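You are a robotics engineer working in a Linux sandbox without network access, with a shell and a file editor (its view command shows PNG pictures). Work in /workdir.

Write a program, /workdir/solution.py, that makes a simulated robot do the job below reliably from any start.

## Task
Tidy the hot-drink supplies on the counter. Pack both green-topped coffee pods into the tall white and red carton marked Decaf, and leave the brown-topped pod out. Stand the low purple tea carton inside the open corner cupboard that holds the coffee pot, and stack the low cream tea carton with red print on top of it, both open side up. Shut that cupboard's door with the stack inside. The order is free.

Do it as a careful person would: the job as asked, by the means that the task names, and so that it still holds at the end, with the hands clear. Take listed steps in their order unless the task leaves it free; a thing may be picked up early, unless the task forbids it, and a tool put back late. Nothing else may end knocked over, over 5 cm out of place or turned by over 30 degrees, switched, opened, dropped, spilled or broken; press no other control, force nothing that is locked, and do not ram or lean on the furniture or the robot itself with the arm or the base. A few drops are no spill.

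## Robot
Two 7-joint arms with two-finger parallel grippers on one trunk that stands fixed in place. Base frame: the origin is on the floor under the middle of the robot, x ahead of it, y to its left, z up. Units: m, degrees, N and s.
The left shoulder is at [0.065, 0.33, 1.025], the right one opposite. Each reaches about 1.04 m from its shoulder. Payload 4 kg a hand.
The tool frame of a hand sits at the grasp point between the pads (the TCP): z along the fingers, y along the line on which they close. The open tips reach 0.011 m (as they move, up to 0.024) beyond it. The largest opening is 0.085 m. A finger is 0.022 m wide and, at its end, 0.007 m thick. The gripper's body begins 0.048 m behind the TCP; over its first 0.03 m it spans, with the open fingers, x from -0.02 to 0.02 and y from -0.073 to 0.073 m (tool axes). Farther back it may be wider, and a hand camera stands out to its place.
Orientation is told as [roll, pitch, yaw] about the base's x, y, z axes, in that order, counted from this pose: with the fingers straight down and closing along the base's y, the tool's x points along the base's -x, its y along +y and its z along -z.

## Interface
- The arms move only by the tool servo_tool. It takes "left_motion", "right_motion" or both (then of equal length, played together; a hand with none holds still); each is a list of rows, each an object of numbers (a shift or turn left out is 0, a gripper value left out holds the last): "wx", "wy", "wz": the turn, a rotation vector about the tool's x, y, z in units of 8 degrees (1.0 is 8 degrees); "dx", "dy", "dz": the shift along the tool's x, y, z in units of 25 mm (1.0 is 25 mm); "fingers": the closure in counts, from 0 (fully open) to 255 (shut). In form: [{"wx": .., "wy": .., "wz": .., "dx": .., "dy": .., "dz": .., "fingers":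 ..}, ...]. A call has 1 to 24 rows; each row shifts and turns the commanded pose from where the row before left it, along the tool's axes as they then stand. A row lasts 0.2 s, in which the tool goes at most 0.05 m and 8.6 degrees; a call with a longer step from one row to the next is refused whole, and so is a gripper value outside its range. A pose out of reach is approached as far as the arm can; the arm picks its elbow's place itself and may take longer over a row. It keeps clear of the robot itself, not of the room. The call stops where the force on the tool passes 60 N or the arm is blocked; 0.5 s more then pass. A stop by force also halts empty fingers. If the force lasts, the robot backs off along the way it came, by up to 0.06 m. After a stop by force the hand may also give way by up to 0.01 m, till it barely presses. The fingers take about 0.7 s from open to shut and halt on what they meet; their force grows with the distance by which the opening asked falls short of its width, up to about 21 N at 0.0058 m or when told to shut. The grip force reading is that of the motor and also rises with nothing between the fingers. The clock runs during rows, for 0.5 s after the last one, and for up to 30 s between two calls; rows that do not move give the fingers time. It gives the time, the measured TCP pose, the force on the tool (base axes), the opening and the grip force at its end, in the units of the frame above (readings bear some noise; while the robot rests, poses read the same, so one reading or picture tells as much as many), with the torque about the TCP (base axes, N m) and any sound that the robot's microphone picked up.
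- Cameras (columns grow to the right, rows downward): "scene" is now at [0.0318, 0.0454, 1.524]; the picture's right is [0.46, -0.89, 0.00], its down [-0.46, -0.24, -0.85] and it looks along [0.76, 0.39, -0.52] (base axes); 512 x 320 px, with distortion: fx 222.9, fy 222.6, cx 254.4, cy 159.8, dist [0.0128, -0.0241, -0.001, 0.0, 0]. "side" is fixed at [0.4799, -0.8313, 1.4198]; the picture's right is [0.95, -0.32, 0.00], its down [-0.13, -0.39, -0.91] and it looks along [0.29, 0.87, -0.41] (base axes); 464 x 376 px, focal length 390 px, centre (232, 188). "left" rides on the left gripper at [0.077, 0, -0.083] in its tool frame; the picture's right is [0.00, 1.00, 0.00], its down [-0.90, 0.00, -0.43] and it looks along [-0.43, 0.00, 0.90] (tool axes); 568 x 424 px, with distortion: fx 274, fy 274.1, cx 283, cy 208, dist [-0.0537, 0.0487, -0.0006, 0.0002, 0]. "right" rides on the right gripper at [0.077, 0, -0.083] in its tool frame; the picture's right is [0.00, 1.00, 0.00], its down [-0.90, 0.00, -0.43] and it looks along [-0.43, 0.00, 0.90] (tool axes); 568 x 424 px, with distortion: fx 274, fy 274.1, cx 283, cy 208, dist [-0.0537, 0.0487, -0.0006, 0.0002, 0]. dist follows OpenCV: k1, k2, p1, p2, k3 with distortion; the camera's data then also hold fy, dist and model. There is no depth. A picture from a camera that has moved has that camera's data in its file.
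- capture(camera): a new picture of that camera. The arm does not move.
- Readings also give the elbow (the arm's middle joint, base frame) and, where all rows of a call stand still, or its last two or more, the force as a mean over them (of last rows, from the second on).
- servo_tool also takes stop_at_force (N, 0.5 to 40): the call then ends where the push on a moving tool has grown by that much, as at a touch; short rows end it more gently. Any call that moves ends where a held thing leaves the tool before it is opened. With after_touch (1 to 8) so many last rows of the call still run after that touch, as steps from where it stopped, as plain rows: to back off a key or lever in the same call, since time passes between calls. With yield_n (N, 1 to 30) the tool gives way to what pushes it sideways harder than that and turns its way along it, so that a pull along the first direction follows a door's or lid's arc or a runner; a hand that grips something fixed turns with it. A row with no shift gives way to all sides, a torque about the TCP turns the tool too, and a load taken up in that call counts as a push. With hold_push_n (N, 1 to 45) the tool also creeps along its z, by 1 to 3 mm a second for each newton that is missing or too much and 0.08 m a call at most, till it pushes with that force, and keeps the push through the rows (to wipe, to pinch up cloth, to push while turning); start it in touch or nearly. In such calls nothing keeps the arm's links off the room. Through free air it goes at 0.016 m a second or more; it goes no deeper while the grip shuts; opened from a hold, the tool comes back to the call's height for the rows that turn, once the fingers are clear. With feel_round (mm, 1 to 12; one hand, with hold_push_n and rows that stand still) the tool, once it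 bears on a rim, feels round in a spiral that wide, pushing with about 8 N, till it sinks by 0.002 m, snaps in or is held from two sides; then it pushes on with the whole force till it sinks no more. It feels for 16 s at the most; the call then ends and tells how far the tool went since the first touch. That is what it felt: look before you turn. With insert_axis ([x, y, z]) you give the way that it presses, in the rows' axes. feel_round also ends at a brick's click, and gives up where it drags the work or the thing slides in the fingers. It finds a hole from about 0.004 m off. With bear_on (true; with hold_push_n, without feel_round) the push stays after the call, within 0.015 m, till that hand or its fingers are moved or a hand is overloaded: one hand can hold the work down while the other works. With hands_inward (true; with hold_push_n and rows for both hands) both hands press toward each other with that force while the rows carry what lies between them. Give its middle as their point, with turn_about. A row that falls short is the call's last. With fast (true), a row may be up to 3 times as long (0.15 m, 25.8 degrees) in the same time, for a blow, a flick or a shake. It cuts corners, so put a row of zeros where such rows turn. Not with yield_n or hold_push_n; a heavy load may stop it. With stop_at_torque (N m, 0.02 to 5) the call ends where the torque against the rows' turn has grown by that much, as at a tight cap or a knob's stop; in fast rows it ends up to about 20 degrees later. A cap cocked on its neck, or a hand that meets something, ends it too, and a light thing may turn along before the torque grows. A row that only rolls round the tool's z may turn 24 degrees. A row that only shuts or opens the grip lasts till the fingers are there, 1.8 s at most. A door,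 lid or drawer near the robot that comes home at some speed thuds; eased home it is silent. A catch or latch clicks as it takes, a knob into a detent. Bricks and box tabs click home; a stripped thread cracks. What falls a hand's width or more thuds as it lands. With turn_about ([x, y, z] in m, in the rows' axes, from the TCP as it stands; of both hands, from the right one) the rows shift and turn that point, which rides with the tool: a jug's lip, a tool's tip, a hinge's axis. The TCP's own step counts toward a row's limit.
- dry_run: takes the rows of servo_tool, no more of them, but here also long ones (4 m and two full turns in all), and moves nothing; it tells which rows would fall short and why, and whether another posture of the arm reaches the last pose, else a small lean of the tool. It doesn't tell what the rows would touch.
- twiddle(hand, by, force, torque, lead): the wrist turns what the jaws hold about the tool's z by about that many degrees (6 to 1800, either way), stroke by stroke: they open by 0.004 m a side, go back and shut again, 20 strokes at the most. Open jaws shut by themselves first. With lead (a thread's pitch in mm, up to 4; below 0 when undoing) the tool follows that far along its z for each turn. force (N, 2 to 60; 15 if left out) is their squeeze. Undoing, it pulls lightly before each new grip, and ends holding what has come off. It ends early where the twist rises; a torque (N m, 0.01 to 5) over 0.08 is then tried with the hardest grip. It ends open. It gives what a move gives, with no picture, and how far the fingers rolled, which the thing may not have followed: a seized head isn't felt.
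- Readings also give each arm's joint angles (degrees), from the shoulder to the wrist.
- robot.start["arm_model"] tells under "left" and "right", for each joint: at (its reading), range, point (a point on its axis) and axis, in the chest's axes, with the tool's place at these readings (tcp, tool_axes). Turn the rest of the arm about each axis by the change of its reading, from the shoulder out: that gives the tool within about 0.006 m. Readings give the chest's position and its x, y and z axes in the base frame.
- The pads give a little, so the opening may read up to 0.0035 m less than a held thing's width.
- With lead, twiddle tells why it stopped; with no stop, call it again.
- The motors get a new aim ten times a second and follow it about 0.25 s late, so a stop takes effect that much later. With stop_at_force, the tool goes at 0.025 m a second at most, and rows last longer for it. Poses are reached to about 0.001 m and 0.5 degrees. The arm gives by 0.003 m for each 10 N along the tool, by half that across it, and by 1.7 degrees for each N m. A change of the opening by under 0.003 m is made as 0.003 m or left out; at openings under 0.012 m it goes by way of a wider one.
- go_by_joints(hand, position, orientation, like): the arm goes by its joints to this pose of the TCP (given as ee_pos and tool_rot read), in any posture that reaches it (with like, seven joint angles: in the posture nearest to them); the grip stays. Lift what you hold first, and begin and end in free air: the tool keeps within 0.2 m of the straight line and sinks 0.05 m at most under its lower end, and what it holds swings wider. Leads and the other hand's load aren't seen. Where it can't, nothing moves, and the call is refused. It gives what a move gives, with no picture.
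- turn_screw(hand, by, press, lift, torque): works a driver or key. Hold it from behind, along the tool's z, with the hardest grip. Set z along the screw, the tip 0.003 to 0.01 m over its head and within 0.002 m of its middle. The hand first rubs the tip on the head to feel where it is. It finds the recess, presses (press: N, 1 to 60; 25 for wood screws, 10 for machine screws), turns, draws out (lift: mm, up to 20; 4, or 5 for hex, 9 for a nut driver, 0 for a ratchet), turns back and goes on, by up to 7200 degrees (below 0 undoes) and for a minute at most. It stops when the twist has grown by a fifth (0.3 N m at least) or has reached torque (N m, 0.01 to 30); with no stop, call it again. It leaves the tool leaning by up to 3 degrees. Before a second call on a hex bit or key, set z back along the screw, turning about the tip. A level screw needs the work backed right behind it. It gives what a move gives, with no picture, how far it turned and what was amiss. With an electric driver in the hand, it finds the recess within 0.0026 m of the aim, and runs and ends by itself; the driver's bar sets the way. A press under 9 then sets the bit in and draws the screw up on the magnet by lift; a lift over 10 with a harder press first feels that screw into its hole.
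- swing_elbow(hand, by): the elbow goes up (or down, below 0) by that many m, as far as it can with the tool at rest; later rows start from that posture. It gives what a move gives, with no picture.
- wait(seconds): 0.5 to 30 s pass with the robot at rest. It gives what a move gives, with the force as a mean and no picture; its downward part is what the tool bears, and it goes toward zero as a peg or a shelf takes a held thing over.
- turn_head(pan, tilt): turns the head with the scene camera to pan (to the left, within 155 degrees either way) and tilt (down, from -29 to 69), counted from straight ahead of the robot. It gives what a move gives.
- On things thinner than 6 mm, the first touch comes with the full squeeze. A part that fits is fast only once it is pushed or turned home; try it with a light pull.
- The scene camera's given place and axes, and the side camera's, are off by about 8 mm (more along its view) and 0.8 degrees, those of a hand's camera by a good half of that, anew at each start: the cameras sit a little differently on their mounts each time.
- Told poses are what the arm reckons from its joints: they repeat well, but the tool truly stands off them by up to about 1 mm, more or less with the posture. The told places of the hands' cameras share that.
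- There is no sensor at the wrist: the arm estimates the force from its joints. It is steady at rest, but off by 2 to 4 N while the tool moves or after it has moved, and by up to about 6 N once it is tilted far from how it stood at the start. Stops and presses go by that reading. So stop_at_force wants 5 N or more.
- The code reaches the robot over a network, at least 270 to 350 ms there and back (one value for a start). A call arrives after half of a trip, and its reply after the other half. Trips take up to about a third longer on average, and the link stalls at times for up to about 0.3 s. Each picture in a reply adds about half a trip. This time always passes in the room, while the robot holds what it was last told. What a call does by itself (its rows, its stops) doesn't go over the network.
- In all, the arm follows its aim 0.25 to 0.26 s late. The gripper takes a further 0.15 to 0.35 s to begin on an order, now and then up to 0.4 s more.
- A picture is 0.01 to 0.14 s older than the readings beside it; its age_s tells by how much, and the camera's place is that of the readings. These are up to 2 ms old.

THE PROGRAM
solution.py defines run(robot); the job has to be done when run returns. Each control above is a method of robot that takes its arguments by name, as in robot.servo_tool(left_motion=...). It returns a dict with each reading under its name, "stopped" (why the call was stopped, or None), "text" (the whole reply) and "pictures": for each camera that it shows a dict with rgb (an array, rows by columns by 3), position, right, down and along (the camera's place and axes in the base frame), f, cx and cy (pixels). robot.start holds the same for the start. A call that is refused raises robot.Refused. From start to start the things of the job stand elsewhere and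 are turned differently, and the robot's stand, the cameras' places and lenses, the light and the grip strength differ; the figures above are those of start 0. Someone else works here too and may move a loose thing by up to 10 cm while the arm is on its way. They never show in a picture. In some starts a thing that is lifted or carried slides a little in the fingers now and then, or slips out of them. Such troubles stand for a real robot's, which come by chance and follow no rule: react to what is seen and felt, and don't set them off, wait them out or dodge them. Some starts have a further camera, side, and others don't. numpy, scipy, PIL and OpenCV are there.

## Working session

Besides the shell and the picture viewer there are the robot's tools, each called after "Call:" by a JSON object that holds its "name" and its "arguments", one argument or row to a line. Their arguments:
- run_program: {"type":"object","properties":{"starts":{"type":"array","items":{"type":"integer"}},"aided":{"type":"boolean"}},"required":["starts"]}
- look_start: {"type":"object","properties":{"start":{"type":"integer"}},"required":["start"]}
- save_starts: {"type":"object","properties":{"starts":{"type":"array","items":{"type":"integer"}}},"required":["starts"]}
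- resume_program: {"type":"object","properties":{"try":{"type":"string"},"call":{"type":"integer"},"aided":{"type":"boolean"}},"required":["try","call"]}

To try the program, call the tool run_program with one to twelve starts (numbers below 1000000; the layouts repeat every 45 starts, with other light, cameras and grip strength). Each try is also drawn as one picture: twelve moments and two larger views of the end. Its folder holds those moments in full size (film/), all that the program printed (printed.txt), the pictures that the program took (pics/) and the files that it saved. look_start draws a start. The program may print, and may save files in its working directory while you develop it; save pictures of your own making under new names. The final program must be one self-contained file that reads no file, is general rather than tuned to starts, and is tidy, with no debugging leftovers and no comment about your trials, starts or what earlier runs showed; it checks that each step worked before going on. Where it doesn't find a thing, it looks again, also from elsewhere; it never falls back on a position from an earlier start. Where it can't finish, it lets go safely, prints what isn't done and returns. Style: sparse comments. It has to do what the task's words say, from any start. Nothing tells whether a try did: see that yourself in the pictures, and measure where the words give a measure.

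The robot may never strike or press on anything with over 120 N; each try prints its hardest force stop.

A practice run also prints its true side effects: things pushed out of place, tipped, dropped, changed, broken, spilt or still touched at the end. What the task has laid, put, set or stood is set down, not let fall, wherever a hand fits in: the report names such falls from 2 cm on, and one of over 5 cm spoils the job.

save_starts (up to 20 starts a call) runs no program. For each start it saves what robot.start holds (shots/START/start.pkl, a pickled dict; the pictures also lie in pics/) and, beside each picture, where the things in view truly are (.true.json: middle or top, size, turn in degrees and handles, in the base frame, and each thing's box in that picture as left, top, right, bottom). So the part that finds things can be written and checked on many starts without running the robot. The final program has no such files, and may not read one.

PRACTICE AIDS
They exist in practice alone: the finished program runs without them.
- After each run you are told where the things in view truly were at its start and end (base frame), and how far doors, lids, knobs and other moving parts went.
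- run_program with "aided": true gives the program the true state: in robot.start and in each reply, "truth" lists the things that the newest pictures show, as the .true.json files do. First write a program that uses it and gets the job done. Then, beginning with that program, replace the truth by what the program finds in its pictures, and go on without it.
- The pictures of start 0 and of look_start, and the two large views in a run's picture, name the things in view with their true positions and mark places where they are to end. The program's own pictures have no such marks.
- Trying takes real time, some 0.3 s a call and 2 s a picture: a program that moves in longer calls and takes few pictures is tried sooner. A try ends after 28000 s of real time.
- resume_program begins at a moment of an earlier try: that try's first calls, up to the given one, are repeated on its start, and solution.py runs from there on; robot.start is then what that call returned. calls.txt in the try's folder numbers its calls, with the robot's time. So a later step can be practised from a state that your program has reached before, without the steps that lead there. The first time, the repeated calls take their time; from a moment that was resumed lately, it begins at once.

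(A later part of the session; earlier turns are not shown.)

Call:
{"name": "run_program", "arguments": {
  "starts": [68,70,73,74,75,76],
  "aided": true
}}

```text
start 68: the program ran to its end; ended at 565 s after 229 calls; force stops 0; side effects: none; picture: runs/027_start68/film.png
truly, at the start (base frame, m): decaf coffee pod middle [0.644, -0.039, 0.91], turned -43.0 degrees; coffee pod box middle [0.776, 0.023, 0.965], turned -142.0 degrees; decaf coffee pod middle [0.788, -0.1, 0.91], turned 35.0 degrees; tea box middle [0.878, 0.194, 0.929], turned 40.0 degrees; tea box middle [0.696, 0.189, 0.929], turned 81.0 degrees; appliance garage door middle [0.338, 0.635, 1.098], turned to 95.0 degrees (shut 0.0, open 95.0)
truly, at the end (base frame, m): decaf coffee pod middle [0.768, 0.019, 0.913], turned 3.0 degrees; coffee pod box middle [0.776, 0.023, 0.965], turned -142.0 degrees; decaf coffee pod middle [0.781, 0.025, 0.952], turned 74.0 degrees; tea box middle [0.733, 0.679, 0.947], turned 45.0 degrees; tea box middle [0.735, 0.677, 1.028], turned 45.0 degrees; appliance garage door middle [0.616, 0.633, 1.098], turned to -0.0 degrees (shut 0.0, open 95.0); microwave door middle [0.024, 0.613, 1.5], turned to 0.0 degrees (shut 0.0, open 100.0)
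truly, parts that move: appliance garage door turns from 0 (shut) to 95 (open) degrees: 95 at the start, -0 to 95 on the way, -0 at the end; utensil cabinet top drawer slides from 0 (shut) to 390 (open) mm: 0 at the start, 0 to 0 on the way, 0 at the end; microwave door turns from 0 (shut) to 100 (open) degrees: 0 at the start, 0 to 0 on the way, 0 at the end; gas range front left knob turns from 0 (shut) to 160 (open) degrees: 0 at the start, 0 to 0 on the way, 0 at the end; corner cabinet drawer slides from 0 (shut) to 380 (open) mm: 0 at the start, 0 to 0 on the way, 0 at the end; utensil cabinet middle drawer slides from 0 (shut) to 390 (open) mm: 0 at the start, 0 to 0 on the way, 0 at the end
[144] the left hand was stopped in row 5 (left hand): the held thing left the tool; the commanded pose is now the measured one
[229] Done.

start 70: the program ran to its end; ended at 482 s after 191 calls; force stops 0; side effects: none; picture: runs/027_start70/film.png
truly, at the start (base frame, m): decaf coffee pod middle [0.665, -0.001, 0.91], turned -125.0 degrees; coffee pod box middle [0.898, -0.047, 0.965], turned 72.0 degrees; decaf coffee pod middle [0.569, -0.124, 0.91], turned 33.0 degrees; tea box middle [0.883, 0.246, 0.929], turned -160.0 degrees; appliance garage top [0.807, 0.824, 0.91], turned -45.0 degrees; tea box middle [0.602, 0.273, 0.929], turned -17.0 degrees; appliance garage door middle [0.388, 0.685, 1.098], turned to 95.0 degrees (shut 0.0, open 95.0); microwave start button middle [0.376, 0.647, 1.385], slid to -0.0 (shut 0.0, open 0.002)
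truly, at the end (base frame, m): decaf coffee pod middle [0.885, -0.055, 0.913], turned -119.0 degrees; coffee pod box middle [0.898, -0.047, 0.965], turned 72.0 degrees; decaf coffee pod middle [0.89, -0.053, 0.952], turned 79.0 degrees; tea box middle [0.783, 0.723, 0.947], turned -136.0 degrees; appliance garage top [0.807, 0.824, 0.91], turned -45.0 degrees; tea box middle [0.783, 0.723, 1.028], turned 44.0 degrees; appliance garage door middle [0.666, 0.683, 1.098], turned to -0.0 degrees (shut 0.0, open 95.0); microwave start button middle [0.376, 0.647, 1.385], slid to -0.0 (shut 0.0, open 0.002)
truly, parts that move: appliance garage door turns from 0 (shut) to 95 (open) degrees: 95 at the start, -0 to 95 on the way, -0 at the end; microwave start button slides from 0 (shut) to 2 (open) mm: -0 at the start, -0 to -0 on the way, -0 at the end; utensil cabinet top drawer slides from 0 (shut) to 390 (open) mm: 0 at the start, 0 to 0 on the way, 0 at the end; gas range front left knob turns from 0 (shut) to 160 (open) degrees: 0 at the start, 0 to 0 on the way, 0 at the end; corner cabinet drawer slides from 0 (shut) to 380 (open) mm: 0 at the start, 0 to 0 on the way, 0 at the end; utensil cabinet middle drawer slides from 0 (shut) to 390 (open) mm: 0 at the start, 0 to 0 on the way, 0 at the end; microwave door turns from 0 (shut) to 100 (open) degrees: 0 at the start, 0 to 0 on the way, 0 at the end
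[79] the left hand was stopped in row 5 (left hand): the held thing left the tool; the commanded pose is now the measured one
[191] Done.

start 73: the program ran to its end; ended at 618 s after 234 calls; force stops 0; side effects: none; picture: runs/027_start73/film.png
truly, at the start (base frame, m): decaf coffee pod middle [0.652, -0.127, 0.91], turned 62.0 degrees; coffee pod box middle [0.883, -0.126, 0.965], turned 112.0 degrees; decaf coffee pod middle [0.833, -0.275, 0.91], turned 9.0 degrees; tea box middle [0.826, 0.059, 0.929], turned -157.0 degrees; appliance garage top [0.757, 0.774, 0.91], turned -45.0 degrees; tea box middle [0.619, 0.18, 0.929], turned -125.0 degrees; appliance garage door middle [0.338, 0.635, 1.098], turned to 95.0 degrees (shut 0.0, open 95.0); microwave start button middle [0.326, 0.597, 1.385], slid to -0.0 (shut 0.0, open 0.002); microwave stop button middle [0.282, 0.597, 1.385], slid to -0.0 (shut 0.0, open 0.002)
truly, at the end (base frame, m): decaf coffee pod middle [0.877, -0.132, 0.913], turned 37.0 degrees; coffee pod box middle [0.883, -0.125, 0.965], turned 112.0 degrees; decaf coffee pod middle [0.869, -0.118, 0.953], turned -45.0 degrees; tea box middle [0.734, 0.675, 0.947], turned -135.0 degrees; appliance garage top [0.757, 0.774, 0.91], turned -45.0 degrees; tea box middle [0.733, 0.673, 1.028], turned -136.0 degrees; appliance garage door middle [0.616, 0.633, 1.098], turned to -0.0 degrees (shut 0.0, open 95.0); microwave start button middle [0.326, 0.597, 1.385], slid to -0.0 (shut 0.0, open 0.002); microwave stop button middle [0.282, 0.597, 1.385], slid to -0.0 (shut 0.0, open 0.002); microwave time dial middle [0.304, 0.588, 1.507], turned to 0.0 degrees (shut 0.0, open 330.0); microwave door middle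 [0.024, 0.613, 1.5], turned to 0.0 degrees (shut 0.0, open 100.0)
truly, parts that move: appliance garage door turns from 0 (shut) to 95 (open) degrees: 95 at the start, -0 to 95 on the way, -0 at the end; microwave start button slides from 0 (shut) to 2 (open) mm: -0 at the start, -0 to -0 on the way, -0 at the end; microwave stop button slides from 0 (shut) to 2 (open) mm: -0 at the start, -0 to -0 on the way, -0 at the end; corner cabinet drawer slides from 0 (shut) to 380 (open) mm: 0 at the start, 0 to 0 on the way, 0 at the end; utensil cabinet top drawer slides from 0 (shut) to 390 (open) mm: 0 at the start, 0 to 0 on the way, 0 at the end; microwave door turns from 0 (shut) to 100 (open) degrees: 0 at the start, 0 to 0 on the way, 0 at the end; gas range front left knob turns from 0 (shut) to 160 (open) degrees: 0 at the start, 0 to 0 on the way, 0 at the end; utensil cabinet middle drawer slides from 0 (shut) to 390 (open) mm: 0 at the start, 0 to 0 on the way, 0 at the end
[59] the right hand was stopped in row 5 (right hand): the held thing left the tool; the commanded pose is now the measured one
[125] the left arm was stopped in row 7 (left hand): the held thing left the tool; the commanded pose is now the measured one
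[234] Done.

start 74: the program ran to its end; ended at 405 s after 167 calls; force stops 0; side effects: none; picture: runs/027_start74/film.png
truly, at the start (base frame, m): decaf coffee pod middle [0.704, 0.019, 0.91], turned -26.0 degrees; coffee pod box middle [0.888, -0.103, 0.965], turned -115.0 degrees; decaf coffee pod middle [0.557, -0.163, 0.91], turned -11.0 degrees; tea box middle [0.913, 0.089, 0.929], turned 27.0 degrees; appliance garage top [0.757, 0.774, 0.91], turned -45.0 degrees; tea box middle [0.725, 0.16, 0.929], turned 125.0 degrees; appliance garage door middle [0.338, 0.635, 1.098], turned to 95.0 degrees (shut 0.0, open 95.0); microwave start button middle [0.326, 0.597, 1.385], slid to -0.0 (shut 0.0, open 0.002); microwave time dial middle [0.304, 0.588, 1.507], turned to 0.0 degrees (shut 0.0, open 330.0)
truly, at the end (base frame, m): decaf coffee pod middle [0.875, -0.105, 0.913], turned -39.0 degrees; coffee pod box middle [0.888, -0.103, 0.965], turned -115.0 degrees; decaf coffee pod middle [0.888, -0.092, 0.952], turned -81.0 degrees; tea box middle [0.735, 0.681, 0.947], turned 45.0 degrees; appliance garage top [0.757, 0.774, 0.91], turned -45.0 degrees; tea box middle [0.736, 0.68, 1.028], turned -135.0 degrees; appliance garage door middle [0.616, 0.633, 1.098], turned to -0.0 degrees (shut 0.0, open 95.0); microwave start button middle [0.326, 0.597, 1.385], slid to -0.0 (shut 0.0, open 0.002); microwave time dial middle [0.304, 0.588, 1.507], turned to 0.0 degrees (shut 0.0, open 330.0)
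truly, parts that move: appliance garage door turns from 0 (shut) to 95 (open) degrees: 95 at the start, -0 to 95 on the way, -0 at the end; microwave start button slides from 0 (shut) to 2 (open) mm: -0 at the start, -0 to -0 on the way, -0 at the end; microwave time dial turns from 0 (shut) to 330 (open) degrees: 0 at the start, 0 to 0 on the way, 0 at the end; utensil cabinet top drawer slides from 0 (shut) to 390 (open) mm: 0 at the start, 0 to 0 on the way, 0 at the end; corner cabinet drawer slides from 0 (shut) to 380 (open) mm: 0 at the start, 0 to 0 on the way, 0 at the end; utensil cabinet middle drawer slides from 0 (shut) to 390 (open) mm: 0 at the start, 0 to 0 on the way, 0 at the end; gas range front left knob turns from 0 (shut) to 160 (open) degrees: 0 at the start, 0 to 0 on the way, 0 at the end
[167] Done.

start 75: the program ran to its end; ended at 398 s after 161 calls; force stops 0; side effects: none; picture: runs/027_start75/film.png
truly, at the start (base frame, m): decaf coffee pod middle [0.666, 0.073, 0.91], turned 162.0 degrees; coffee pod box middle [0.84, -0.136, 0.965], turned 72.0 degrees; decaf coffee pod middle [0.602, -0.153, 0.91], turned -109.0 degrees; tea box middle [0.789, 0.056, 0.929], turned -151.0 degrees; appliance garage top [0.757, 0.774, 0.91], turned -45.0 degrees; tea box middle [0.515, -0.022, 0.929], turned -100.0 degrees; appliance garage door middle [0.338, 0.635, 1.098], turned to 95.0 degrees (shut 0.0, open 95.0); microwave start button middle [0.326, 0.597, 1.385], slid to -0.0 (shut 0.0, open 0.002); microwave stop button middle [0.282, 0.597, 1.385], slid to -0.0 (shut 0.0, open 0.002); microwave time dial middle [0.304, 0.588, 1.507], turned to 0.0 degrees (shut 0.0, open 330.0)
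truly, at the end (base frame, m): decaf coffee pod middle [0.836, -0.129, 0.913], turned -177.0 degrees; coffee pod box middle [0.84, -0.136, 0.965], turned 72.0 degrees; decaf coffee pod middle [0.837, -0.151, 0.953], turned -119.0 degrees; tea box middle [0.733, 0.677, 0.947], turned -122.0 degrees; appliance garage top [0.757, 0.774, 0.91], turned -45.0 degrees; tea box middle [0.734, 0.675, 1.028], turned 58.0 degrees; appliance garage door middle [0.616, 0.633, 1.098], turned to -0.0 degrees (shut 0.0, open 95.0); microwave start button middle [0.326, 0.597, 1.385], slid to -0.0 (shut 0.0, open 0.002); microwave stop button middle [0.282, 0.597, 1.385], slid to -0.0 (shut 0.0, open 0.002); microwave time dial middle [0.304, 0.588, 1.507], turned to 0.0 degrees (shut 0.0, open 330.0)
truly, parts that move: appliance garage door turns from 0 (shut) to 95 (open) degrees: 95 at the start, -0 to 95 on the way, -0 at the end; microwave start button slides from 0 (shut) to 2 (open) mm: -0 at the start, -0 to -0 on the way, -0 at the end; microwave stop button slides from 0 (shut) to 2 (open) mm: -0 at the start, -0 to -0 on the way, -0 at the end; microwave time dial turns from 0 (shut) to 330 (open) degrees: 0 at the start, 0 to 0 on the way, 0 at the end; utensil cabinet top drawer slides from 0 (shut) to 390 (open) mm: 0 at the start, 0 to 0 on the way, 0 at the end; microwave door turns from 0 (shut) to 100 (open) degrees: 0 at the start, 0 to 0 on the way, 0 at the end; corner cabinet drawer slides from 0 (shut) to 380 (open) mm: 0 at the start, 0 to 0 on the way, 0 at the end; utensil cabinet middle drawer slides from 0 (shut) to 390 (open) mm: 0 at the start, 0 to 0 on the way, 0 at the end
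[161] Done.

start 76: the program ran to its end; ended at 614 s after 245 calls; force stops 0; side effects: none; picture: runs/027_start76/film.png
truly, at the start (base frame, m): decaf coffee pod middle [0.633, -0.093, 0.91], turned -171.0 degrees; coffee pod box middle [0.944, 0.111, 0.965], turned -108.0 degrees; decaf coffee pod middle [0.65, 0.004, 0.91], turned -4.0 degrees; tea box middle [0.794, 0.229, 0.929], turned 70.0 degrees; appliance garage top [0.807, 0.774, 0.91], turned -45.0 degrees; tea box middle [0.637, 0.189, 0.929], turned -131.0 degrees; appliance garage door middle [0.388, 0.635, 1.098], turned to 95.0 degrees (shut 0.0, open 95.0); microwave stop button middle [0.332, 0.597, 1.385], slid to -0.0 (shut 0.0, open 0.002); microwave start button middle [0.376, 0.597, 1.385], slid to -0.0 (shut 0.0, open 0.002); microwave door middle [0.074, 0.613, 1.5], turned to 0.0 degrees (shut 0.0, open 100.0)
truly, at the end (base frame, m): decaf coffee pod middle [0.931, 0.106, 0.953], turned -153.0 degrees; coffee pod box middle [0.944, 0.111, 0.965], turned -108.0 degrees; decaf coffee pod middle [0.944, 0.119, 0.913], turned -11.0 degrees; tea box middle [0.784, 0.678, 0.947], turned 45.0 degrees; appliance garage top [0.807, 0.774, 0.91], turned -45.0 degrees; tea box middle [0.785, 0.677, 1.028], turned -135.0 degrees; appliance garage door middle [0.666, 0.633, 1.098], turned to -0.0 degrees (shut 0.0, open 95.0); microwave stop button middle [0.332, 0.597, 1.385], slid to -0.0 (shut 0.0, open 0.002); microwave door middle [0.074, 0.613, 1.5], turned to 0.0 degrees (shut 0.0, open 100.0)
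truly, parts that move: appliance garage door turns from 0 (shut) to 95 (open) degrees: 95 at the start, -0 to 95 on the way, -0 at the end; microwave stop button slides from 0 (shut) to 2 (open) mm: -0 at the start, -0 to -0 on the way, -0 at the end; microwave start button slides from 0 (shut) to 2 (open) mm: -0 at the start, -0 to -0 on the way, -0 at the end; microwave door turns from 0 (shut) to 100 (open) degrees: 0 at the start, 0 to 0 on the way, 0 at the end; utensil cabinet top drawer slides from 0 (shut) to 390 (open) mm: 0 at the start, 0 to 0 on the way, 0 at the end; gas range front left knob turns from 0 (shut) to 160 (open) degrees: 0 at the start, 0 to 0 on the way, 0 at the end; corner cabinet drawer slides from 0 (shut) to 380 (open) mm: 0 at the start, 0 to 0 on the way, 0 at the end; utensil cabinet middle drawer slides from 0 (shut) to 390 (open) mm: 0 at the start, 0 to 0 on the way, 0 at the end
[80] the right hand was stopped in row 5 (right hand): the held thing left the tool; the commanded pose is now the measured one
[164] the cream carton has slipped out of the fingers
[245] Done.
```

```bash
cd /workdir; cat > an.sh <<'E'
for r in runs/$1_*; do echo "== $r"; grep -h "MOVED\|WATCH\|LOWER\|missed\|>>\|no move\|heard\|low merit\|door \|move " $r/log.txt | cut -c1-130 | sed 's/ r[0-9]*\]/]/' ; done
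E
sh an.sh 027 | grep -v "door seen\|door at\|Done"
```

```text
== runs/027_start68
[23 t71] move green pod IntoDecaf left 28 0.078 0.45
[43 t130]    heard thud
[46 t135] move green pod IntoDecaf left 38 0.078 0.47
[68 t174] move purple carton OnWorktop left 45 0.04 2.05
[90 t216] move purple carton OnShelf left 46 0.085 0.48
[111 t260] move cream carton OnWorktop right 55 0.085 1.07
[133 t305] move cream carton OnPurple left 39 0.085 0.40
[144 t334] >> the left hand was stopped in row 5 (left hand): the held thing left the tool; the commanded pose is now the mea
[168 t402] move cream carton OnPurple left 25 0.085 0.38
[214 t517] door left [ 0.    1.14  0.55  1.2   1.12  0.6   0.1  -0.4   1.15]
[224 t552]    heard click
== runs/027_start70
[24 t78] move green pod IntoDecaf left 20 0.078 0.53
[44 t136]    heard thud
[47 t140] move green pod IntoDecaf left 28 0.078 0.39
[69 t180] move purple carton OnShelf left 39 0.085 0.07
[79 t197] >> the left hand was stopped in row 5 (left hand): the held thing left the tool; the commanded pose is now the meas
[105 t262] move purple carton OnShelf left 25 0.085 0.35
[125 t309] move cream carton OnPurple left 39 0.085 0.85
[174 t426] door left [ 0.    1.13  0.75  1.4   1.12  0.6   0.1  -1.57  0.55]
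[185 t464]    heard click
== runs/027_start73
[26 t78] move green pod IntoDecaf right 48 0.078 0.48
[46 t146]    heard thud
[49 t151] move green pod IntoDecaf right 48 0.078 0.13
[59 t169] >> the right hand was stopped in row 5 (right hand): the held thing left the tool; the commanded pose is now the me
[87 t240] move green pod IntoDecaf right 48 0.078 0.34
[108 t286]    heard thud
[111 t290] move purple carton OnShelf left 39 0.085 0.32
[125 t323] >> the left arm was stopped in row 7 (left hand): the held thing left the tool; the commanded pose is now the meas
[151 t391] move purple carton OnShelf left 46 0.085 0.36
[173 t445] move cream carton OnPurple left 39 0.085 0.30
[219 t569] door left [0.   1.21 0.35 1.4  1.12 0.6  0.1  0.4  0.78]
[229 t605]    heard click
== runs/027_start74
[25 t71] move green pod IntoDecaf left 28 0.078 0.45
[53 t144]    heard thud
[56 t148] move green pod IntoDecaf left 20 0.078 0.53
[76 t185]    heard thud
[79 t189] move purple carton OnShelf left 32 0.085 0.61
[101 t232] move cream carton OnPurple left 39 0.085 0.34
[152 t358] door left [0.   1.21 0.35 1.2  1.12 0.6  0.1  0.4  0.77]
[162 t393]    heard click
== runs/027_start75
[23 t72] move green pod IntoDecaf right 48 0.078 0.54
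[45 t140]    heard thud
[48 t144] move green pod IntoDecaf right 48 0.078 0.34
[70 t181] move purple carton OnShelf left 39 0.085 0.35
[93 t232] move cream carton OnPurple left 32 0.085 0.49
[146 t351] door left [0.   1.21 0.35 1.2  1.12 0.6  0.1  0.4  0.78]
[156 t386]    heard click
== runs/027_start76
[24 t73] move green pod IntoDecaf left 20 0.078 0.52
[43 t129]    heard thud
[46 t133] move green pod IntoDecaf left 28 0.078 0.35
[68 t172] move purple carton OnWorktop right 32 0.085 0.55
[80 t204] >> the right hand was stopped in row 5 (right hand): the held thing left the tool; the commanded pose is now the me
[109 t280] move purple carton OnWorktop left 60 0.04 1.19
[131 t323] move purple carton OnShelf left 39 0.085 0.56
[144 t352]    travel missed left servo_tool None
[154 t371] move cream carton OnPurple left 39 0.085 0.33
[164 t389] >> the cream carton has slipped out of the fingers
[185 t450] move cream carton OnPurple left 39 0.085 0.26
[230 t567] door left [0.   1.21 0.35 1.2  1.12 0.6  0.1  0.4  0.76]
[240 t601]    heard click
```

Call:
{"name": "run_program", "arguments": {
  "starts": [77,78,79,80,81,82],
  "aided": true
}}

```text
start 77: the program ran to its end; ended at 423 s after 162 calls; force stops 0; side effects: none; picture: runs/028_start77/film.png
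truly, at the start (base frame, m): decaf coffee pod middle [0.699, -0.092, 0.91], turned -3.0 degrees; coffee pod box middle [0.792, -0.364, 0.965], turned 171.0 degrees; decaf coffee pod middle [0.811, -0.15, 0.91], turned 34.0 degrees; tea box middle [0.841, 0.092, 0.929], turned 165.0 degrees; appliance garage top [0.757, 0.774, 0.91], turned -45.0 degrees; tea box middle [0.589, -0.062, 0.929], turned -92.0 degrees; appliance garage door middle [0.338, 0.635, 1.098], turned to 95.0 degrees (shut 0.0, open 95.0); microwave stop button middle [0.282, 0.597, 1.385], slid to -0.0 (shut 0.0, open 0.002); microwave start button middle [0.326, 0.597, 1.385], slid to -0.0 (shut 0.0, open 0.002); gas range front left knob middle [0.455, -0.533, 0.803], turned to 0.0 degrees (shut 0.0, open 160.0); dark roast coffee pod middle [0.708, -0.37, 0.91], turned -90.0 degrees; gas range back left knob middle [0.455, -0.688, 0.803], turned to 0.0 degrees (shut 0.0, open 160.0)
truly, at the end (base frame, m): decaf coffee pod middle [0.782, -0.368, 0.953], turned 72.0 degrees; coffee pod box middle [0.792, -0.364, 0.965], turned 171.0 degrees; decaf coffee pod middle [0.789, -0.36, 0.913], turned 19.0 degrees; tea box middle [0.736, 0.68, 0.947], turned -135.0 degrees; appliance garage top [0.757, 0.774, 0.91], turned -45.0 degrees; tea box middle [0.736, 0.68, 1.028], turned 45.0 degrees; appliance garage door middle [0.616, 0.633, 1.098], turned to -0.0 degrees (shut 0.0, open 95.0); microwave start button middle [0.326, 0.597, 1.385], slid to -0.0 (shut 0.0, open 0.002); microwave stop button middle [0.282, 0.597, 1.385], slid to -0.0 (shut 0.0, open 0.002); microwave time dial middle [0.304, 0.588, 1.507], turned to 0.0 degrees (shut 0.0, open 330.0); microwave door middle [0.024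, 0.613, 1.5], turned to 0.0 degrees (shut 0.0, open 100.0)
truly, parts that move: appliance garage door turns from 0 (shut) to 95 (open) degrees: 95 at the start, -0 to 95 on the way, -0 at the end; microwave stop button slides from 0 (shut) to 2 (open) mm: -0 at the start, -0 to -0 on the way, -0 at the end; microwave start button slides from 0 (shut) to 2 (open) mm: -0 at the start, -0 to -0 on the way, -0 at the end; gas range front left knob turns from 0 (shut) to 160 (open) degrees: 0 at the start, 0 to 0 on the way, 0 at the end; gas range back left knob turns from 0 (shut) to 160 (open) degrees: 0 at the start, 0 to 0 on the way, 0 at the end; utensil cabinet top drawer slides from 0 (shut) to 390 (open) mm: 0 at the start, 0 to 0 on the way, 0 at the end; microwave door turns from 0 (shut) to 100 (open) degrees: 0 at the start, 0 to 0 on the way, 0 at the end; corner cabinet drawer slides from 0 (shut) to 380 (open) mm: 0 at the start, 0 to 0 on the way, 0 at the end
[162] Done.

start 78: the program ran to its end; ended at 446 s after 181 calls; force stops 0; side effects: none; picture: runs/028_start78/film.png
truly, at the start (base frame, m): decaf coffee pod middle [0.537, -0.143, 0.91], turned -145.0 degrees; coffee pod box middle [0.803, -0.047, 0.965], turned -61.0 degrees; decaf coffee pod middle [0.67, -0.313, 0.91], turned 105.0 degrees; tea box middle [0.878, 0.159, 0.929], turned -102.0 degrees; appliance garage top [0.757, 0.775, 0.91], turned -45.0 degrees; tea box middle [0.56, 0.197, 0.929], turned -73.0 degrees; appliance garage door middle [0.338, 0.635, 1.098], turned to 95.0 degrees (shut 0.0, open 95.0)
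truly, at the end (base frame, m): decaf coffee pod middle [0.808, -0.039, 0.953], turned -29.0 degrees; coffee pod box middle [0.803, -0.047, 0.965], turned -61.0 degrees; decaf coffee pod middle [0.805, -0.034, 0.913], turned 86.0 degrees; tea box middle [0.735, 0.676, 0.947], turned -123.0 degrees; appliance garage top [0.757, 0.775, 0.91], turned -45.0 degrees; tea box middle [0.733, 0.67, 1.028], turned 56.0 degrees; appliance garage door middle [0.616, 0.633, 1.098], turned to -0.0 degrees (shut 0.0, open 95.0); microwave start button middle [0.325, 0.597, 1.385], slid to -0.0 (shut 0.0, open 0.002); microwave stop button middle [0.281, 0.597, 1.385], slid to -0.0 (shut 0.0, open 0.002); microwave time dial middle [0.303, 0.588, 1.507], turned to 0.0 degrees (shut 0.0, open 330.0)
truly, parts that move: appliance garage door turns from 0 (shut) to 95 (open) degrees: 95 at the start, -0 to 95 on the way, -0 at the end; utensil cabinet top drawer slides from 0 (shut) to 390 (open) mm: 0 at the start, 0 to 0 on the way, 0 at the end; microwave time dial turns from 0 (shut) to 330 (open) degrees: 0 at the start, 0 to 0 on the way, 0 at the end; microwave door turns from 0 (shut) to 100 (open) degrees: 0 at the start, 0 to 0 on the way, 0 at the end; corner cabinet drawer slides from 0 (shut) to 380 (open) mm: 0 at the start, 0 to 0 on the way, 0 at the end; gas range front left knob turns from 0 (shut) to 160 (open) degrees: 0 at the start, 0 to 0 on the way, 0 at the end; utensil cabinet middle drawer slides from 0 (shut) to 390 (open) mm: 0 at the start, 0 to 0 on the way, 0 at the end; microwave start button slides from 0 (shut) to 2 (open) mm: -0 at the start, -0 to -0 on the way, -0 at the end
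[181] Done.

start 79: the program ran to its end; ended at 639 s after 248 calls; force stops 0; side effects: none; picture: runs/028_start79/film.png
truly, at the start (base frame, m): decaf coffee pod middle [0.554, -0.13, 0.91], turned -135.0 degrees; coffee pod box middle [0.899, -0.19, 0.965], turned -92.0 degrees; decaf coffee pod middle [0.735, -0.198, 0.91], turned 108.0 degrees; tea box middle [0.728, -0.07, 0.929], turned 78.0 degrees; appliance garage top [0.757, 0.824, 0.91], turned -45.0 degrees; tea box middle [0.615, 0.129, 0.929], turned 17.0 degrees; appliance garage door middle [0.338, 0.685, 1.098], turned to 95.0 degrees (shut 0.0, open 95.0); microwave start button middle [0.326, 0.647, 1.385], slid to -0.0 (shut 0.0, open 0.002)
truly, at the end (base frame, m): decaf coffee pod middle [0.903, -0.179, 0.952], turned -130.0 degrees; coffee pod box middle [0.899, -0.19, 0.965], turned -92.0 degrees; decaf coffee pod middle [0.888, -0.188, 0.913], turned 72.0 degrees; tea box middle [0.731, 0.728, 0.947], turned 57.0 degrees; appliance garage top [0.757, 0.824, 0.91], turned -45.0 degrees; tea box middle [0.723, 0.715, 1.027], turned 57.0 degrees; appliance garage door middle [0.616, 0.683, 1.098], turned to -0.0 degrees (shut 0.0, open 95.0); microwave start button middle [0.326, 0.647, 1.385], slid to -0.0 (shut 0.0, open 0.002)
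truly, parts that move: appliance garage door turns from 0 (shut) to 95 (open) degrees: 95 at the start, -0 to 95 on the way, -0 at the end; microwave start button slides from 0 (shut) to 2 (open) mm: -0 at the start, -0 to -0 on the way, -0 at the end; utensil cabinet top drawer slides from 0 (shut) to 390 (open) mm: 0 at the start, 0 to 0 on the way, 0 at the end; gas range front left knob turns from 0 (shut) to 160 (open) degrees: 0 at the start, 0 to 0 on the way, 0 at the end; corner cabinet drawer slides from 0 (shut) to 380 (open) mm: 0 at the start, 0 to 0 on the way, 0 at the end; utensil cabinet middle drawer slides from 0 (shut) to 390 (open) mm: 0 at the start, 0 to 0 on the way, 0 at the end
[128] the left arm was stopped in row 6 (left hand): the held thing left the tool; the commanded pose is now the measured one
[163] the left arm was stopped in row 5 (left hand): the held thing left the tool; the commanded pose is now the measured one
[248] Done.

start 80: the program ran to its end; ended at 658 s after 253 calls; force stops 0; side effects: none; picture: runs/028_start80/film.png
truly, at the start (base frame, m): decaf coffee pod middle [0.607, 0.017, 0.91], turned 97.0 degrees; coffee pod box middle [0.818, -0.405, 0.965], turned -179.0 degrees; decaf coffee pod middle [0.855, -0.314, 0.91], turned -144.0 degrees; tea box middle [0.779, -0.207, 0.929], turned -2.0 degrees; appliance garage top [0.757, 0.724, 0.91], turned -45.0 degrees; tea box middle [0.709, -0.008, 0.929], turned 108.0 degrees; appliance garage door middle [0.338, 0.585, 1.098], turned to 95.0 degrees (shut 0.0, open 95.0); microwave start button middle [0.326, 0.547, 1.385], slid to -0.0 (shut 0.0, open 0.002)
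truly, at the end (base frame, m): decaf coffee pod middle [0.809, -0.394, 0.913], turned 45.0 degrees; coffee pod box middle [0.818, -0.405, 0.965], turned -179.0 degrees; decaf coffee pod middle [0.812, -0.416, 0.953], turned -112.0 degrees; tea box middle [0.732, 0.627, 0.947], turned 45.0 degrees; appliance garage top [0.757, 0.724, 0.91], turned -45.0 degrees; tea box middle [0.733, 0.625, 1.028], turned -136.0 degrees; appliance garage door middle [0.616, 0.583, 1.098], turned to -0.0 degrees (shut 0.0, open 95.0); microwave start button middle [0.326, 0.547, 1.385], slid to -0.0 (shut 0.0, open 0.002)
truly, parts that move: appliance garage door turns from 0 (shut) to 95 (open) degrees: 95 at the start, -0 to 95 on the way, -0 at the end; microwave start button slides from 0 (shut) to 2 (open) mm: -0 at the start, -0 to -0 on the way, -0 at the end; utensil cabinet top drawer slides from 0 (shut) to 390 (open) mm: 0 at the start, 0 to 0 on the way, 0 at the end; gas range front left knob turns from 0 (shut) to 160 (open) degrees: 0 at the start, 0 to 0 on the way, 0 at the end; corner cabinet drawer slides from 0 (shut) to 380 (open) mm: 0 at the start, 0 to 0 on the way, 0 at the end
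[62] the left arm was stopped in row 22 (left hand): the held thing left the tool; the commanded pose is now the measured one
[143] the left arm was stopped in row 9 (left hand): the held thing left the tool; the commanded pose is now the measured one
[253] Done.

start 81: the program ran to its end; ended at 537 s after 214 calls; force stops 0; side effects: none; picture: runs/028_start81/film.png
truly, at the start (base frame, m): decaf coffee pod middle [0.568, -0.028, 0.91], turned 39.0 degrees; coffee pod box middle [0.826, -0.071, 0.965], turned -164.0 degrees; decaf coffee pod middle [0.665, -0.106, 0.91], turned -149.0 degrees; tea box middle [0.884, 0.15, 0.929], turned -173.0 degrees; appliance garage top [0.807, 0.774, 0.91], turned -45.0 degrees; tea box middle [0.682, 0.037, 0.929], turned 75.0 degrees; appliance garage door middle [0.388, 0.635, 1.098], turned to 95.0 degrees (shut 0.0, open 95.0); microwave stop button middle [0.332, 0.597, 1.385], slid to -0.0 (shut 0.0, open 0.002); microwave start button middle [0.376, 0.597, 1.385], slid to -0.0 (shut 0.0, open 0.002); microwave time dial middle [0.354, 0.588, 1.507], turned to 0.0 degrees (shut 0.0, open 330.0)
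truly, at the end (base frame, m): decaf coffee pod middle [0.826, -0.078, 0.913], turned 34.0 degrees; coffee pod box middle [0.826, -0.071, 0.965], turned -164.0 degrees; decaf coffee pod middle [0.836, -0.066, 0.953], turned -146.0 degrees; tea box middle [0.787, 0.679, 0.947], turned -135.0 degrees; appliance garage top [0.807, 0.774, 0.91], turned -45.0 degrees; tea box middle [0.789, 0.68, 1.028], turned 45.0 degrees; appliance garage door middle [0.666, 0.633, 1.098], turned to -0.0 degrees (shut 0.0, open 95.0); microwave stop button middle [0.332, 0.597, 1.385], slid to -0.0 (shut 0.0, open 0.002); microwave start button middle [0.376, 0.597, 1.385], slid to -0.0 (shut 0.0, open 0.002); microwave time dial middle [0.354, 0.588, 1.507], turned to 0.0 degrees (shut 0.0, open 330.0); microwave door middle [0.074, 0.613, 1.5], turned to 0.0 degrees (shut 0.0, open 100.0)
truly, parts that move: appliance garage door turns from 0 (shut) to 95 (open) degrees: 95 at the start, -0 to 95 on the way, -0 at the end; microwave stop button slides from 0 (shut) to 2 (open) mm: -0 at the start, -0 to -0 on the way, -0 at the end; microwave start button slides from 0 (shut) to 2 (open) mm: -0 at the start, -0 to -0 on the way, -0 at the end; microwave time dial turns from 0 (shut) to 330 (open) degrees: 0 at the start, 0 to 0 on the way, 0 at the end; utensil cabinet top drawer slides from 0 (shut) to 390 (open) mm: 0 at the start, 0 to 0 on the way, 0 at the end; microwave door turns from 0 (shut) to 100 (open) degrees: 0 at the start, 0 to 0 on the way, 0 at the end; gas range front left knob turns from 0 (shut) to 160 (open) degrees: 0 at the start, 0 to 0 on the way, 0 at the end; corner cabinet drawer slides from 0 (shut) to 380 (open) mm: 0 at the start, 0 to 0 on the way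, 0 at the end
[37] the right arm was stopped (right hand): the held thing left the tool; the commanded pose is now the measured one
[214] Done.

start 82: the program ran to its end; ended at 488 s after 184 calls; force stops 0; side effects: none; picture: runs/028_start82/film.png
truly, at the start (base frame, m): decaf coffee pod middle [0.606, -0.26, 0.91], turned -9.0 degrees; coffee pod box middle [0.889, -0.195, 0.965], turned 48.0 degrees; decaf coffee pod middle [0.712, -0.33, 0.91], turned 61.0 degrees; tea box middle [0.729, -0.203, 0.929], turned 31.0 degrees; appliance garage top [0.807, 0.724, 0.91], turned -45.0 degrees; tea box middle [0.662, 0.122, 0.929], turned -162.0 degrees; appliance garage door middle [0.388, 0.585, 1.098], turned to 95.0 degrees (shut 0.0, open 95.0); microwave stop button middle [0.332, 0.547, 1.385], slid to -0.0 (shut 0.0, open 0.002); microwave start button middle [0.376, 0.547, 1.385], slid to -0.0 (shut 0.0, open 0.002)
truly, at the end (base frame, m): decaf coffee pod middle [0.884, -0.206, 0.913], turned 12.0 degrees; coffee pod box middle [0.889, -0.195, 0.965], turned 48.0 degrees; decaf coffee pod middle [0.889, -0.204, 0.952], turned 111.0 degrees; tea box middle [0.786, 0.629, 0.947], turned 44.0 degrees; appliance garage top [0.807, 0.724, 0.91], turned -45.0 degrees; tea box middle [0.785, 0.628, 1.028], turned -136.0 degrees; appliance garage door middle [0.666, 0.583, 1.098], turned to -0.0 degrees (shut 0.0, open 95.0); microwave stop button middle [0.332, 0.547, 1.385], slid to -0.0 (shut 0.0, open 0.002); microwave start button middle [0.376, 0.547, 1.385], slid to -0.0 (shut 0.0, open 0.002); microwave door middle [0.074, 0.563, 1.5], turned to 0.0 degrees (shut 0.0, open 100.0)
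truly, parts that move: appliance garage door turns from 0 (shut) to 95 (open) degrees: 95 at the start, -0 to 95 on the way, -0 at the end; microwave stop button slides from 0 (shut) to 2 (open) mm: -0 at the start, -0 to -0 on the way, -0 at the end; microwave start button slides from 0 (shut) to 2 (open) mm: -0 at the start, -0 to -0 on the way, -0 at the end; utensil cabinet top drawer slides from 0 (shut) to 390 (open) mm: 0 at the start, 0 to 0 on the way, 0 at the end; microwave door turns from 0 (shut) to 100 (open) degrees: 0 at the start, 0 to 0 on the way, 0 at the end; gas range front left knob turns from 0 (shut) to 160 (open) degrees: 0 at the start, 0 to 0 on the way, 0 at the end; utensil cabinet middle drawer slides from 0 (shut) to 390 (open) mm: 0 at the start, 0 to 0 on the way, 0 at the end; corner cabinet drawer slides from 0 (shut) to 380 (open) mm: 0 at the start, 0 to 0 on the way, 0 at the end
[184] Done.
```

```bash
cd /workdir; sh an.sh 028 | grep -v "door seen\|door at\|Done\|heard\| move \|door left"; tail -32 runs/028_start79/log.txt | cut -c1-220;  tail -22 runs/028_start78/log.txt | cut -c1-220
```

```text
== runs/028_start77
[73 t197]    follow purple m7.7 e[-16  -5   0]1 MOVED
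[75 t201]    follow purple m5.8 e[-1 -1  0]0 MOVED
== runs/028_start78
== runs/028_start79
[52 t162]    follow green m4.7 e[ 0 -1  0] MOVED
[128 t310] >> the left arm was stopped in row 6 (left hand): the held thing left the tool; the commanded pose is now the meas
[163 t401] >> the left arm was stopped in row 5 (left hand): the held thing left the tool; the commanded pose is now the meas
[211 t522]    follow cream m7.1 e[1 1 0]-1 MOVED
== runs/028_start80
[62 t190] >> the left arm was stopped in row 22 (left hand): the held thing left the tool; the commanded pose is now the meas
[85 t246]    travel missed right servo_tool None
[143 t362] >> the left arm was stopped in row 9 (left hand): the held thing left the tool; the commanded pose is now the meas
== runs/028_start81
[37 t130] >> the right arm was stopped (right hand): the held thing left the tool; the commanded pose is now the measured one
[67 t214]    WATCH [('decaf', 'e[ 3 -2  0]1'), ('purple', 'e[4 0 0]-1'), ('cream', 'e[ 0 -2  0]1'), ('brown', 'e[ 2 -3  0]'),
== runs/028_start82
[30 t119]    follow green m5.4 e[ 1 -2  0] MOVED
[123 t300 r545]    follow cream m3.8 e[ 0 -1  0]1 
[125 t304 r551]    squeeze 0.0648 14.8
[127 t306 r556]    hold s0.45 e[ 0 -1 -1]-0 F14 slid 1 turned 0
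[128 t310 r562] >> the left arm was stopped in row 6 (left hand): the held thing left the tool; the commanded pose is now the measured one
[152 t374 r662] stock 9 views; decaf [ 0.43 -0.52  0.96] e[ 1 -1  0]1; purple [0.27 0.4  0.95] e[1 0 2]0; brown [ 0.24 -0.71  0.91] e[ 0 -1  0]; cream [ 0.16 -0.14  0.93] e[0 0 0]-0
[152 t374 r663] move cream carton OnPurple left 32 0.085 0.30
[154 t386 r679]    follow cream m5.9 e[ 0 -1  0]-0 
[156 t388 r683]    follow cream m6.9 e[ 0 -1  0]-0 
[158 t392 r690]    follow cream m3.6 e[ 0 -1  0]-0 
[160 t396 r696]    squeeze 0.0648 14.4
[162 t398 r701]    hold s0.45 e[ 0  0 -1]-0 F14 slid 2 turned 0
[163 t401 r707] >> the left arm was stopped in row 5 (left hand): the held thing left the tool; the commanded pose is now the measured one
[188 t468 r811] stock 9 views; decaf [ 0.43 -0.52  0.96] e[ 2 -1  0]1; purple [0.27 0.4  0.95] e[ 1 -1  2]1; brown [ 0.24 -0.71  0.91] e[ 1 -2  0]; cream [ 0.17 -0.09  0.93] e[ 1 -1  0]0
[188 t468 r812] move cream carton OnPurple left 32 0.085 0.24
[190 t481 r830]    follow cream m5.0 e[ 0 -1  0]0 
[192 t483 r834]    follow cream m6.7 e[ 0 -1  0]0 
[194 t487 r840]    follow cream m4.1 e[ 0 -1  0]0 
[196 t491 r844]    squeeze 0.0648 14.3
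[198 t492 r850]    hold s0.46 e[2 1 2]0 tilt5 F14 slid 7 turned 4
[200 t498 r864]    hold s0.40 e[2 3 2]1 tilt5 F15 slid 7 turned 5
[202 t502 r873]    hold s0.44 e[3 2 2]-0 tilt5 F14 slid 7 turned 4
[203 t506 r879]    follow purple m6.7 e[ 2 -1  2]1 
[205 t510 r891]    hold s0.34 e[ 8  8 -4]1 tilt11 F15 slid 21 turned 7
[207 t515 r901]    descend 0
[211 t522 r913]    follow cream m7.1 e[1 1 0]-1 MOVED
[232 t583 r1006] stock 9 views; purple [0.27 0.4  0.95] e[ 2 -1  2]1; cream [0.26 0.39 1.03] e[1 1 0]-0; decaf [ 0.44 -0.52  0.96] e[ 2 -1  0]1; brown [ 0.24 -0.71  0.91] e[ 1 -1  0]
[233 t590 r1016] door left [0.   1.21 0.35 1.2  1.12 0.6  0.1  0.4  0.78]
[243 t626 r1078]    heard click
[244 t628 r1081] door at 0.0
[247 t633 r1090] door seen 0.008726646259971648
[248 t638 r1097] >> Done.
[248 t638 r1097] end
[107 t254 r456]    hold s0.31 e[-3 -4 -3]1 tilt3 F16 slid 6 turned 1
[109 t259 r464]    descend -2
[113 t265 r475]    follow purple m8.1 e[-1 -3  2]-1 
[113 t265 r477] move cream carton OnPurple left 32 0.085 0.46
[116 t276 r493]    follow cream m5.4 e[1 0 0]-0 
[118 t279 r497]    follow cream m6.4 e[1 0 0]-0 
[120 t282 r504]    follow cream m3.4 e[1 0 0]-0 
[122 t286 r510]    squeeze 0.0644 17.9
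[124 t288 r516]    hold s0.43 e[ 0 -1 -1]1 F18 slid 2 turned 0
[133 t306 r555]    hold s0.33 e[ 0  2 -1]1 F18 slid 6 turned 2
[135 t310 r563]    hold s0.32 e[ 3  1 -1]1 tilt3 F18 slid 5 turned 2
[136 t313 r569]    follow purple m7.2 e[-1 -3  2]-0 
[138 t318 r581]    hold s0.32 e[ 2  2 -1]1 F18 slid 6 turned 2
[140 t323 r591]    descend -3
[144 t331 r603]    follow cream m5.2 e[ 1  1 -1]0 
[165 t391 r699] stock 9 views; purple [0.27 0.4  0.95] e[-1 -3  2]-0; cream [0.27 0.4  1.03] e[ 0 -2 -1]0; decaf [ 0.34 -0.32  0.96] e[ 1 -1  0]-1; brown [ 0.29 -0.52  0.91] e[ 0 -2  0]
[166 t398 r709] door left [0.   1.21 0.35 1.4  1.12 0.6  0.1  0.4  0.89]
[176 t433 r771]    heard click
[177 t435 r774] door at 0.0
[180 t440 r783] door seen 0.0
[181 t445 r789] >> Done.
[181 t445 r789] end
```

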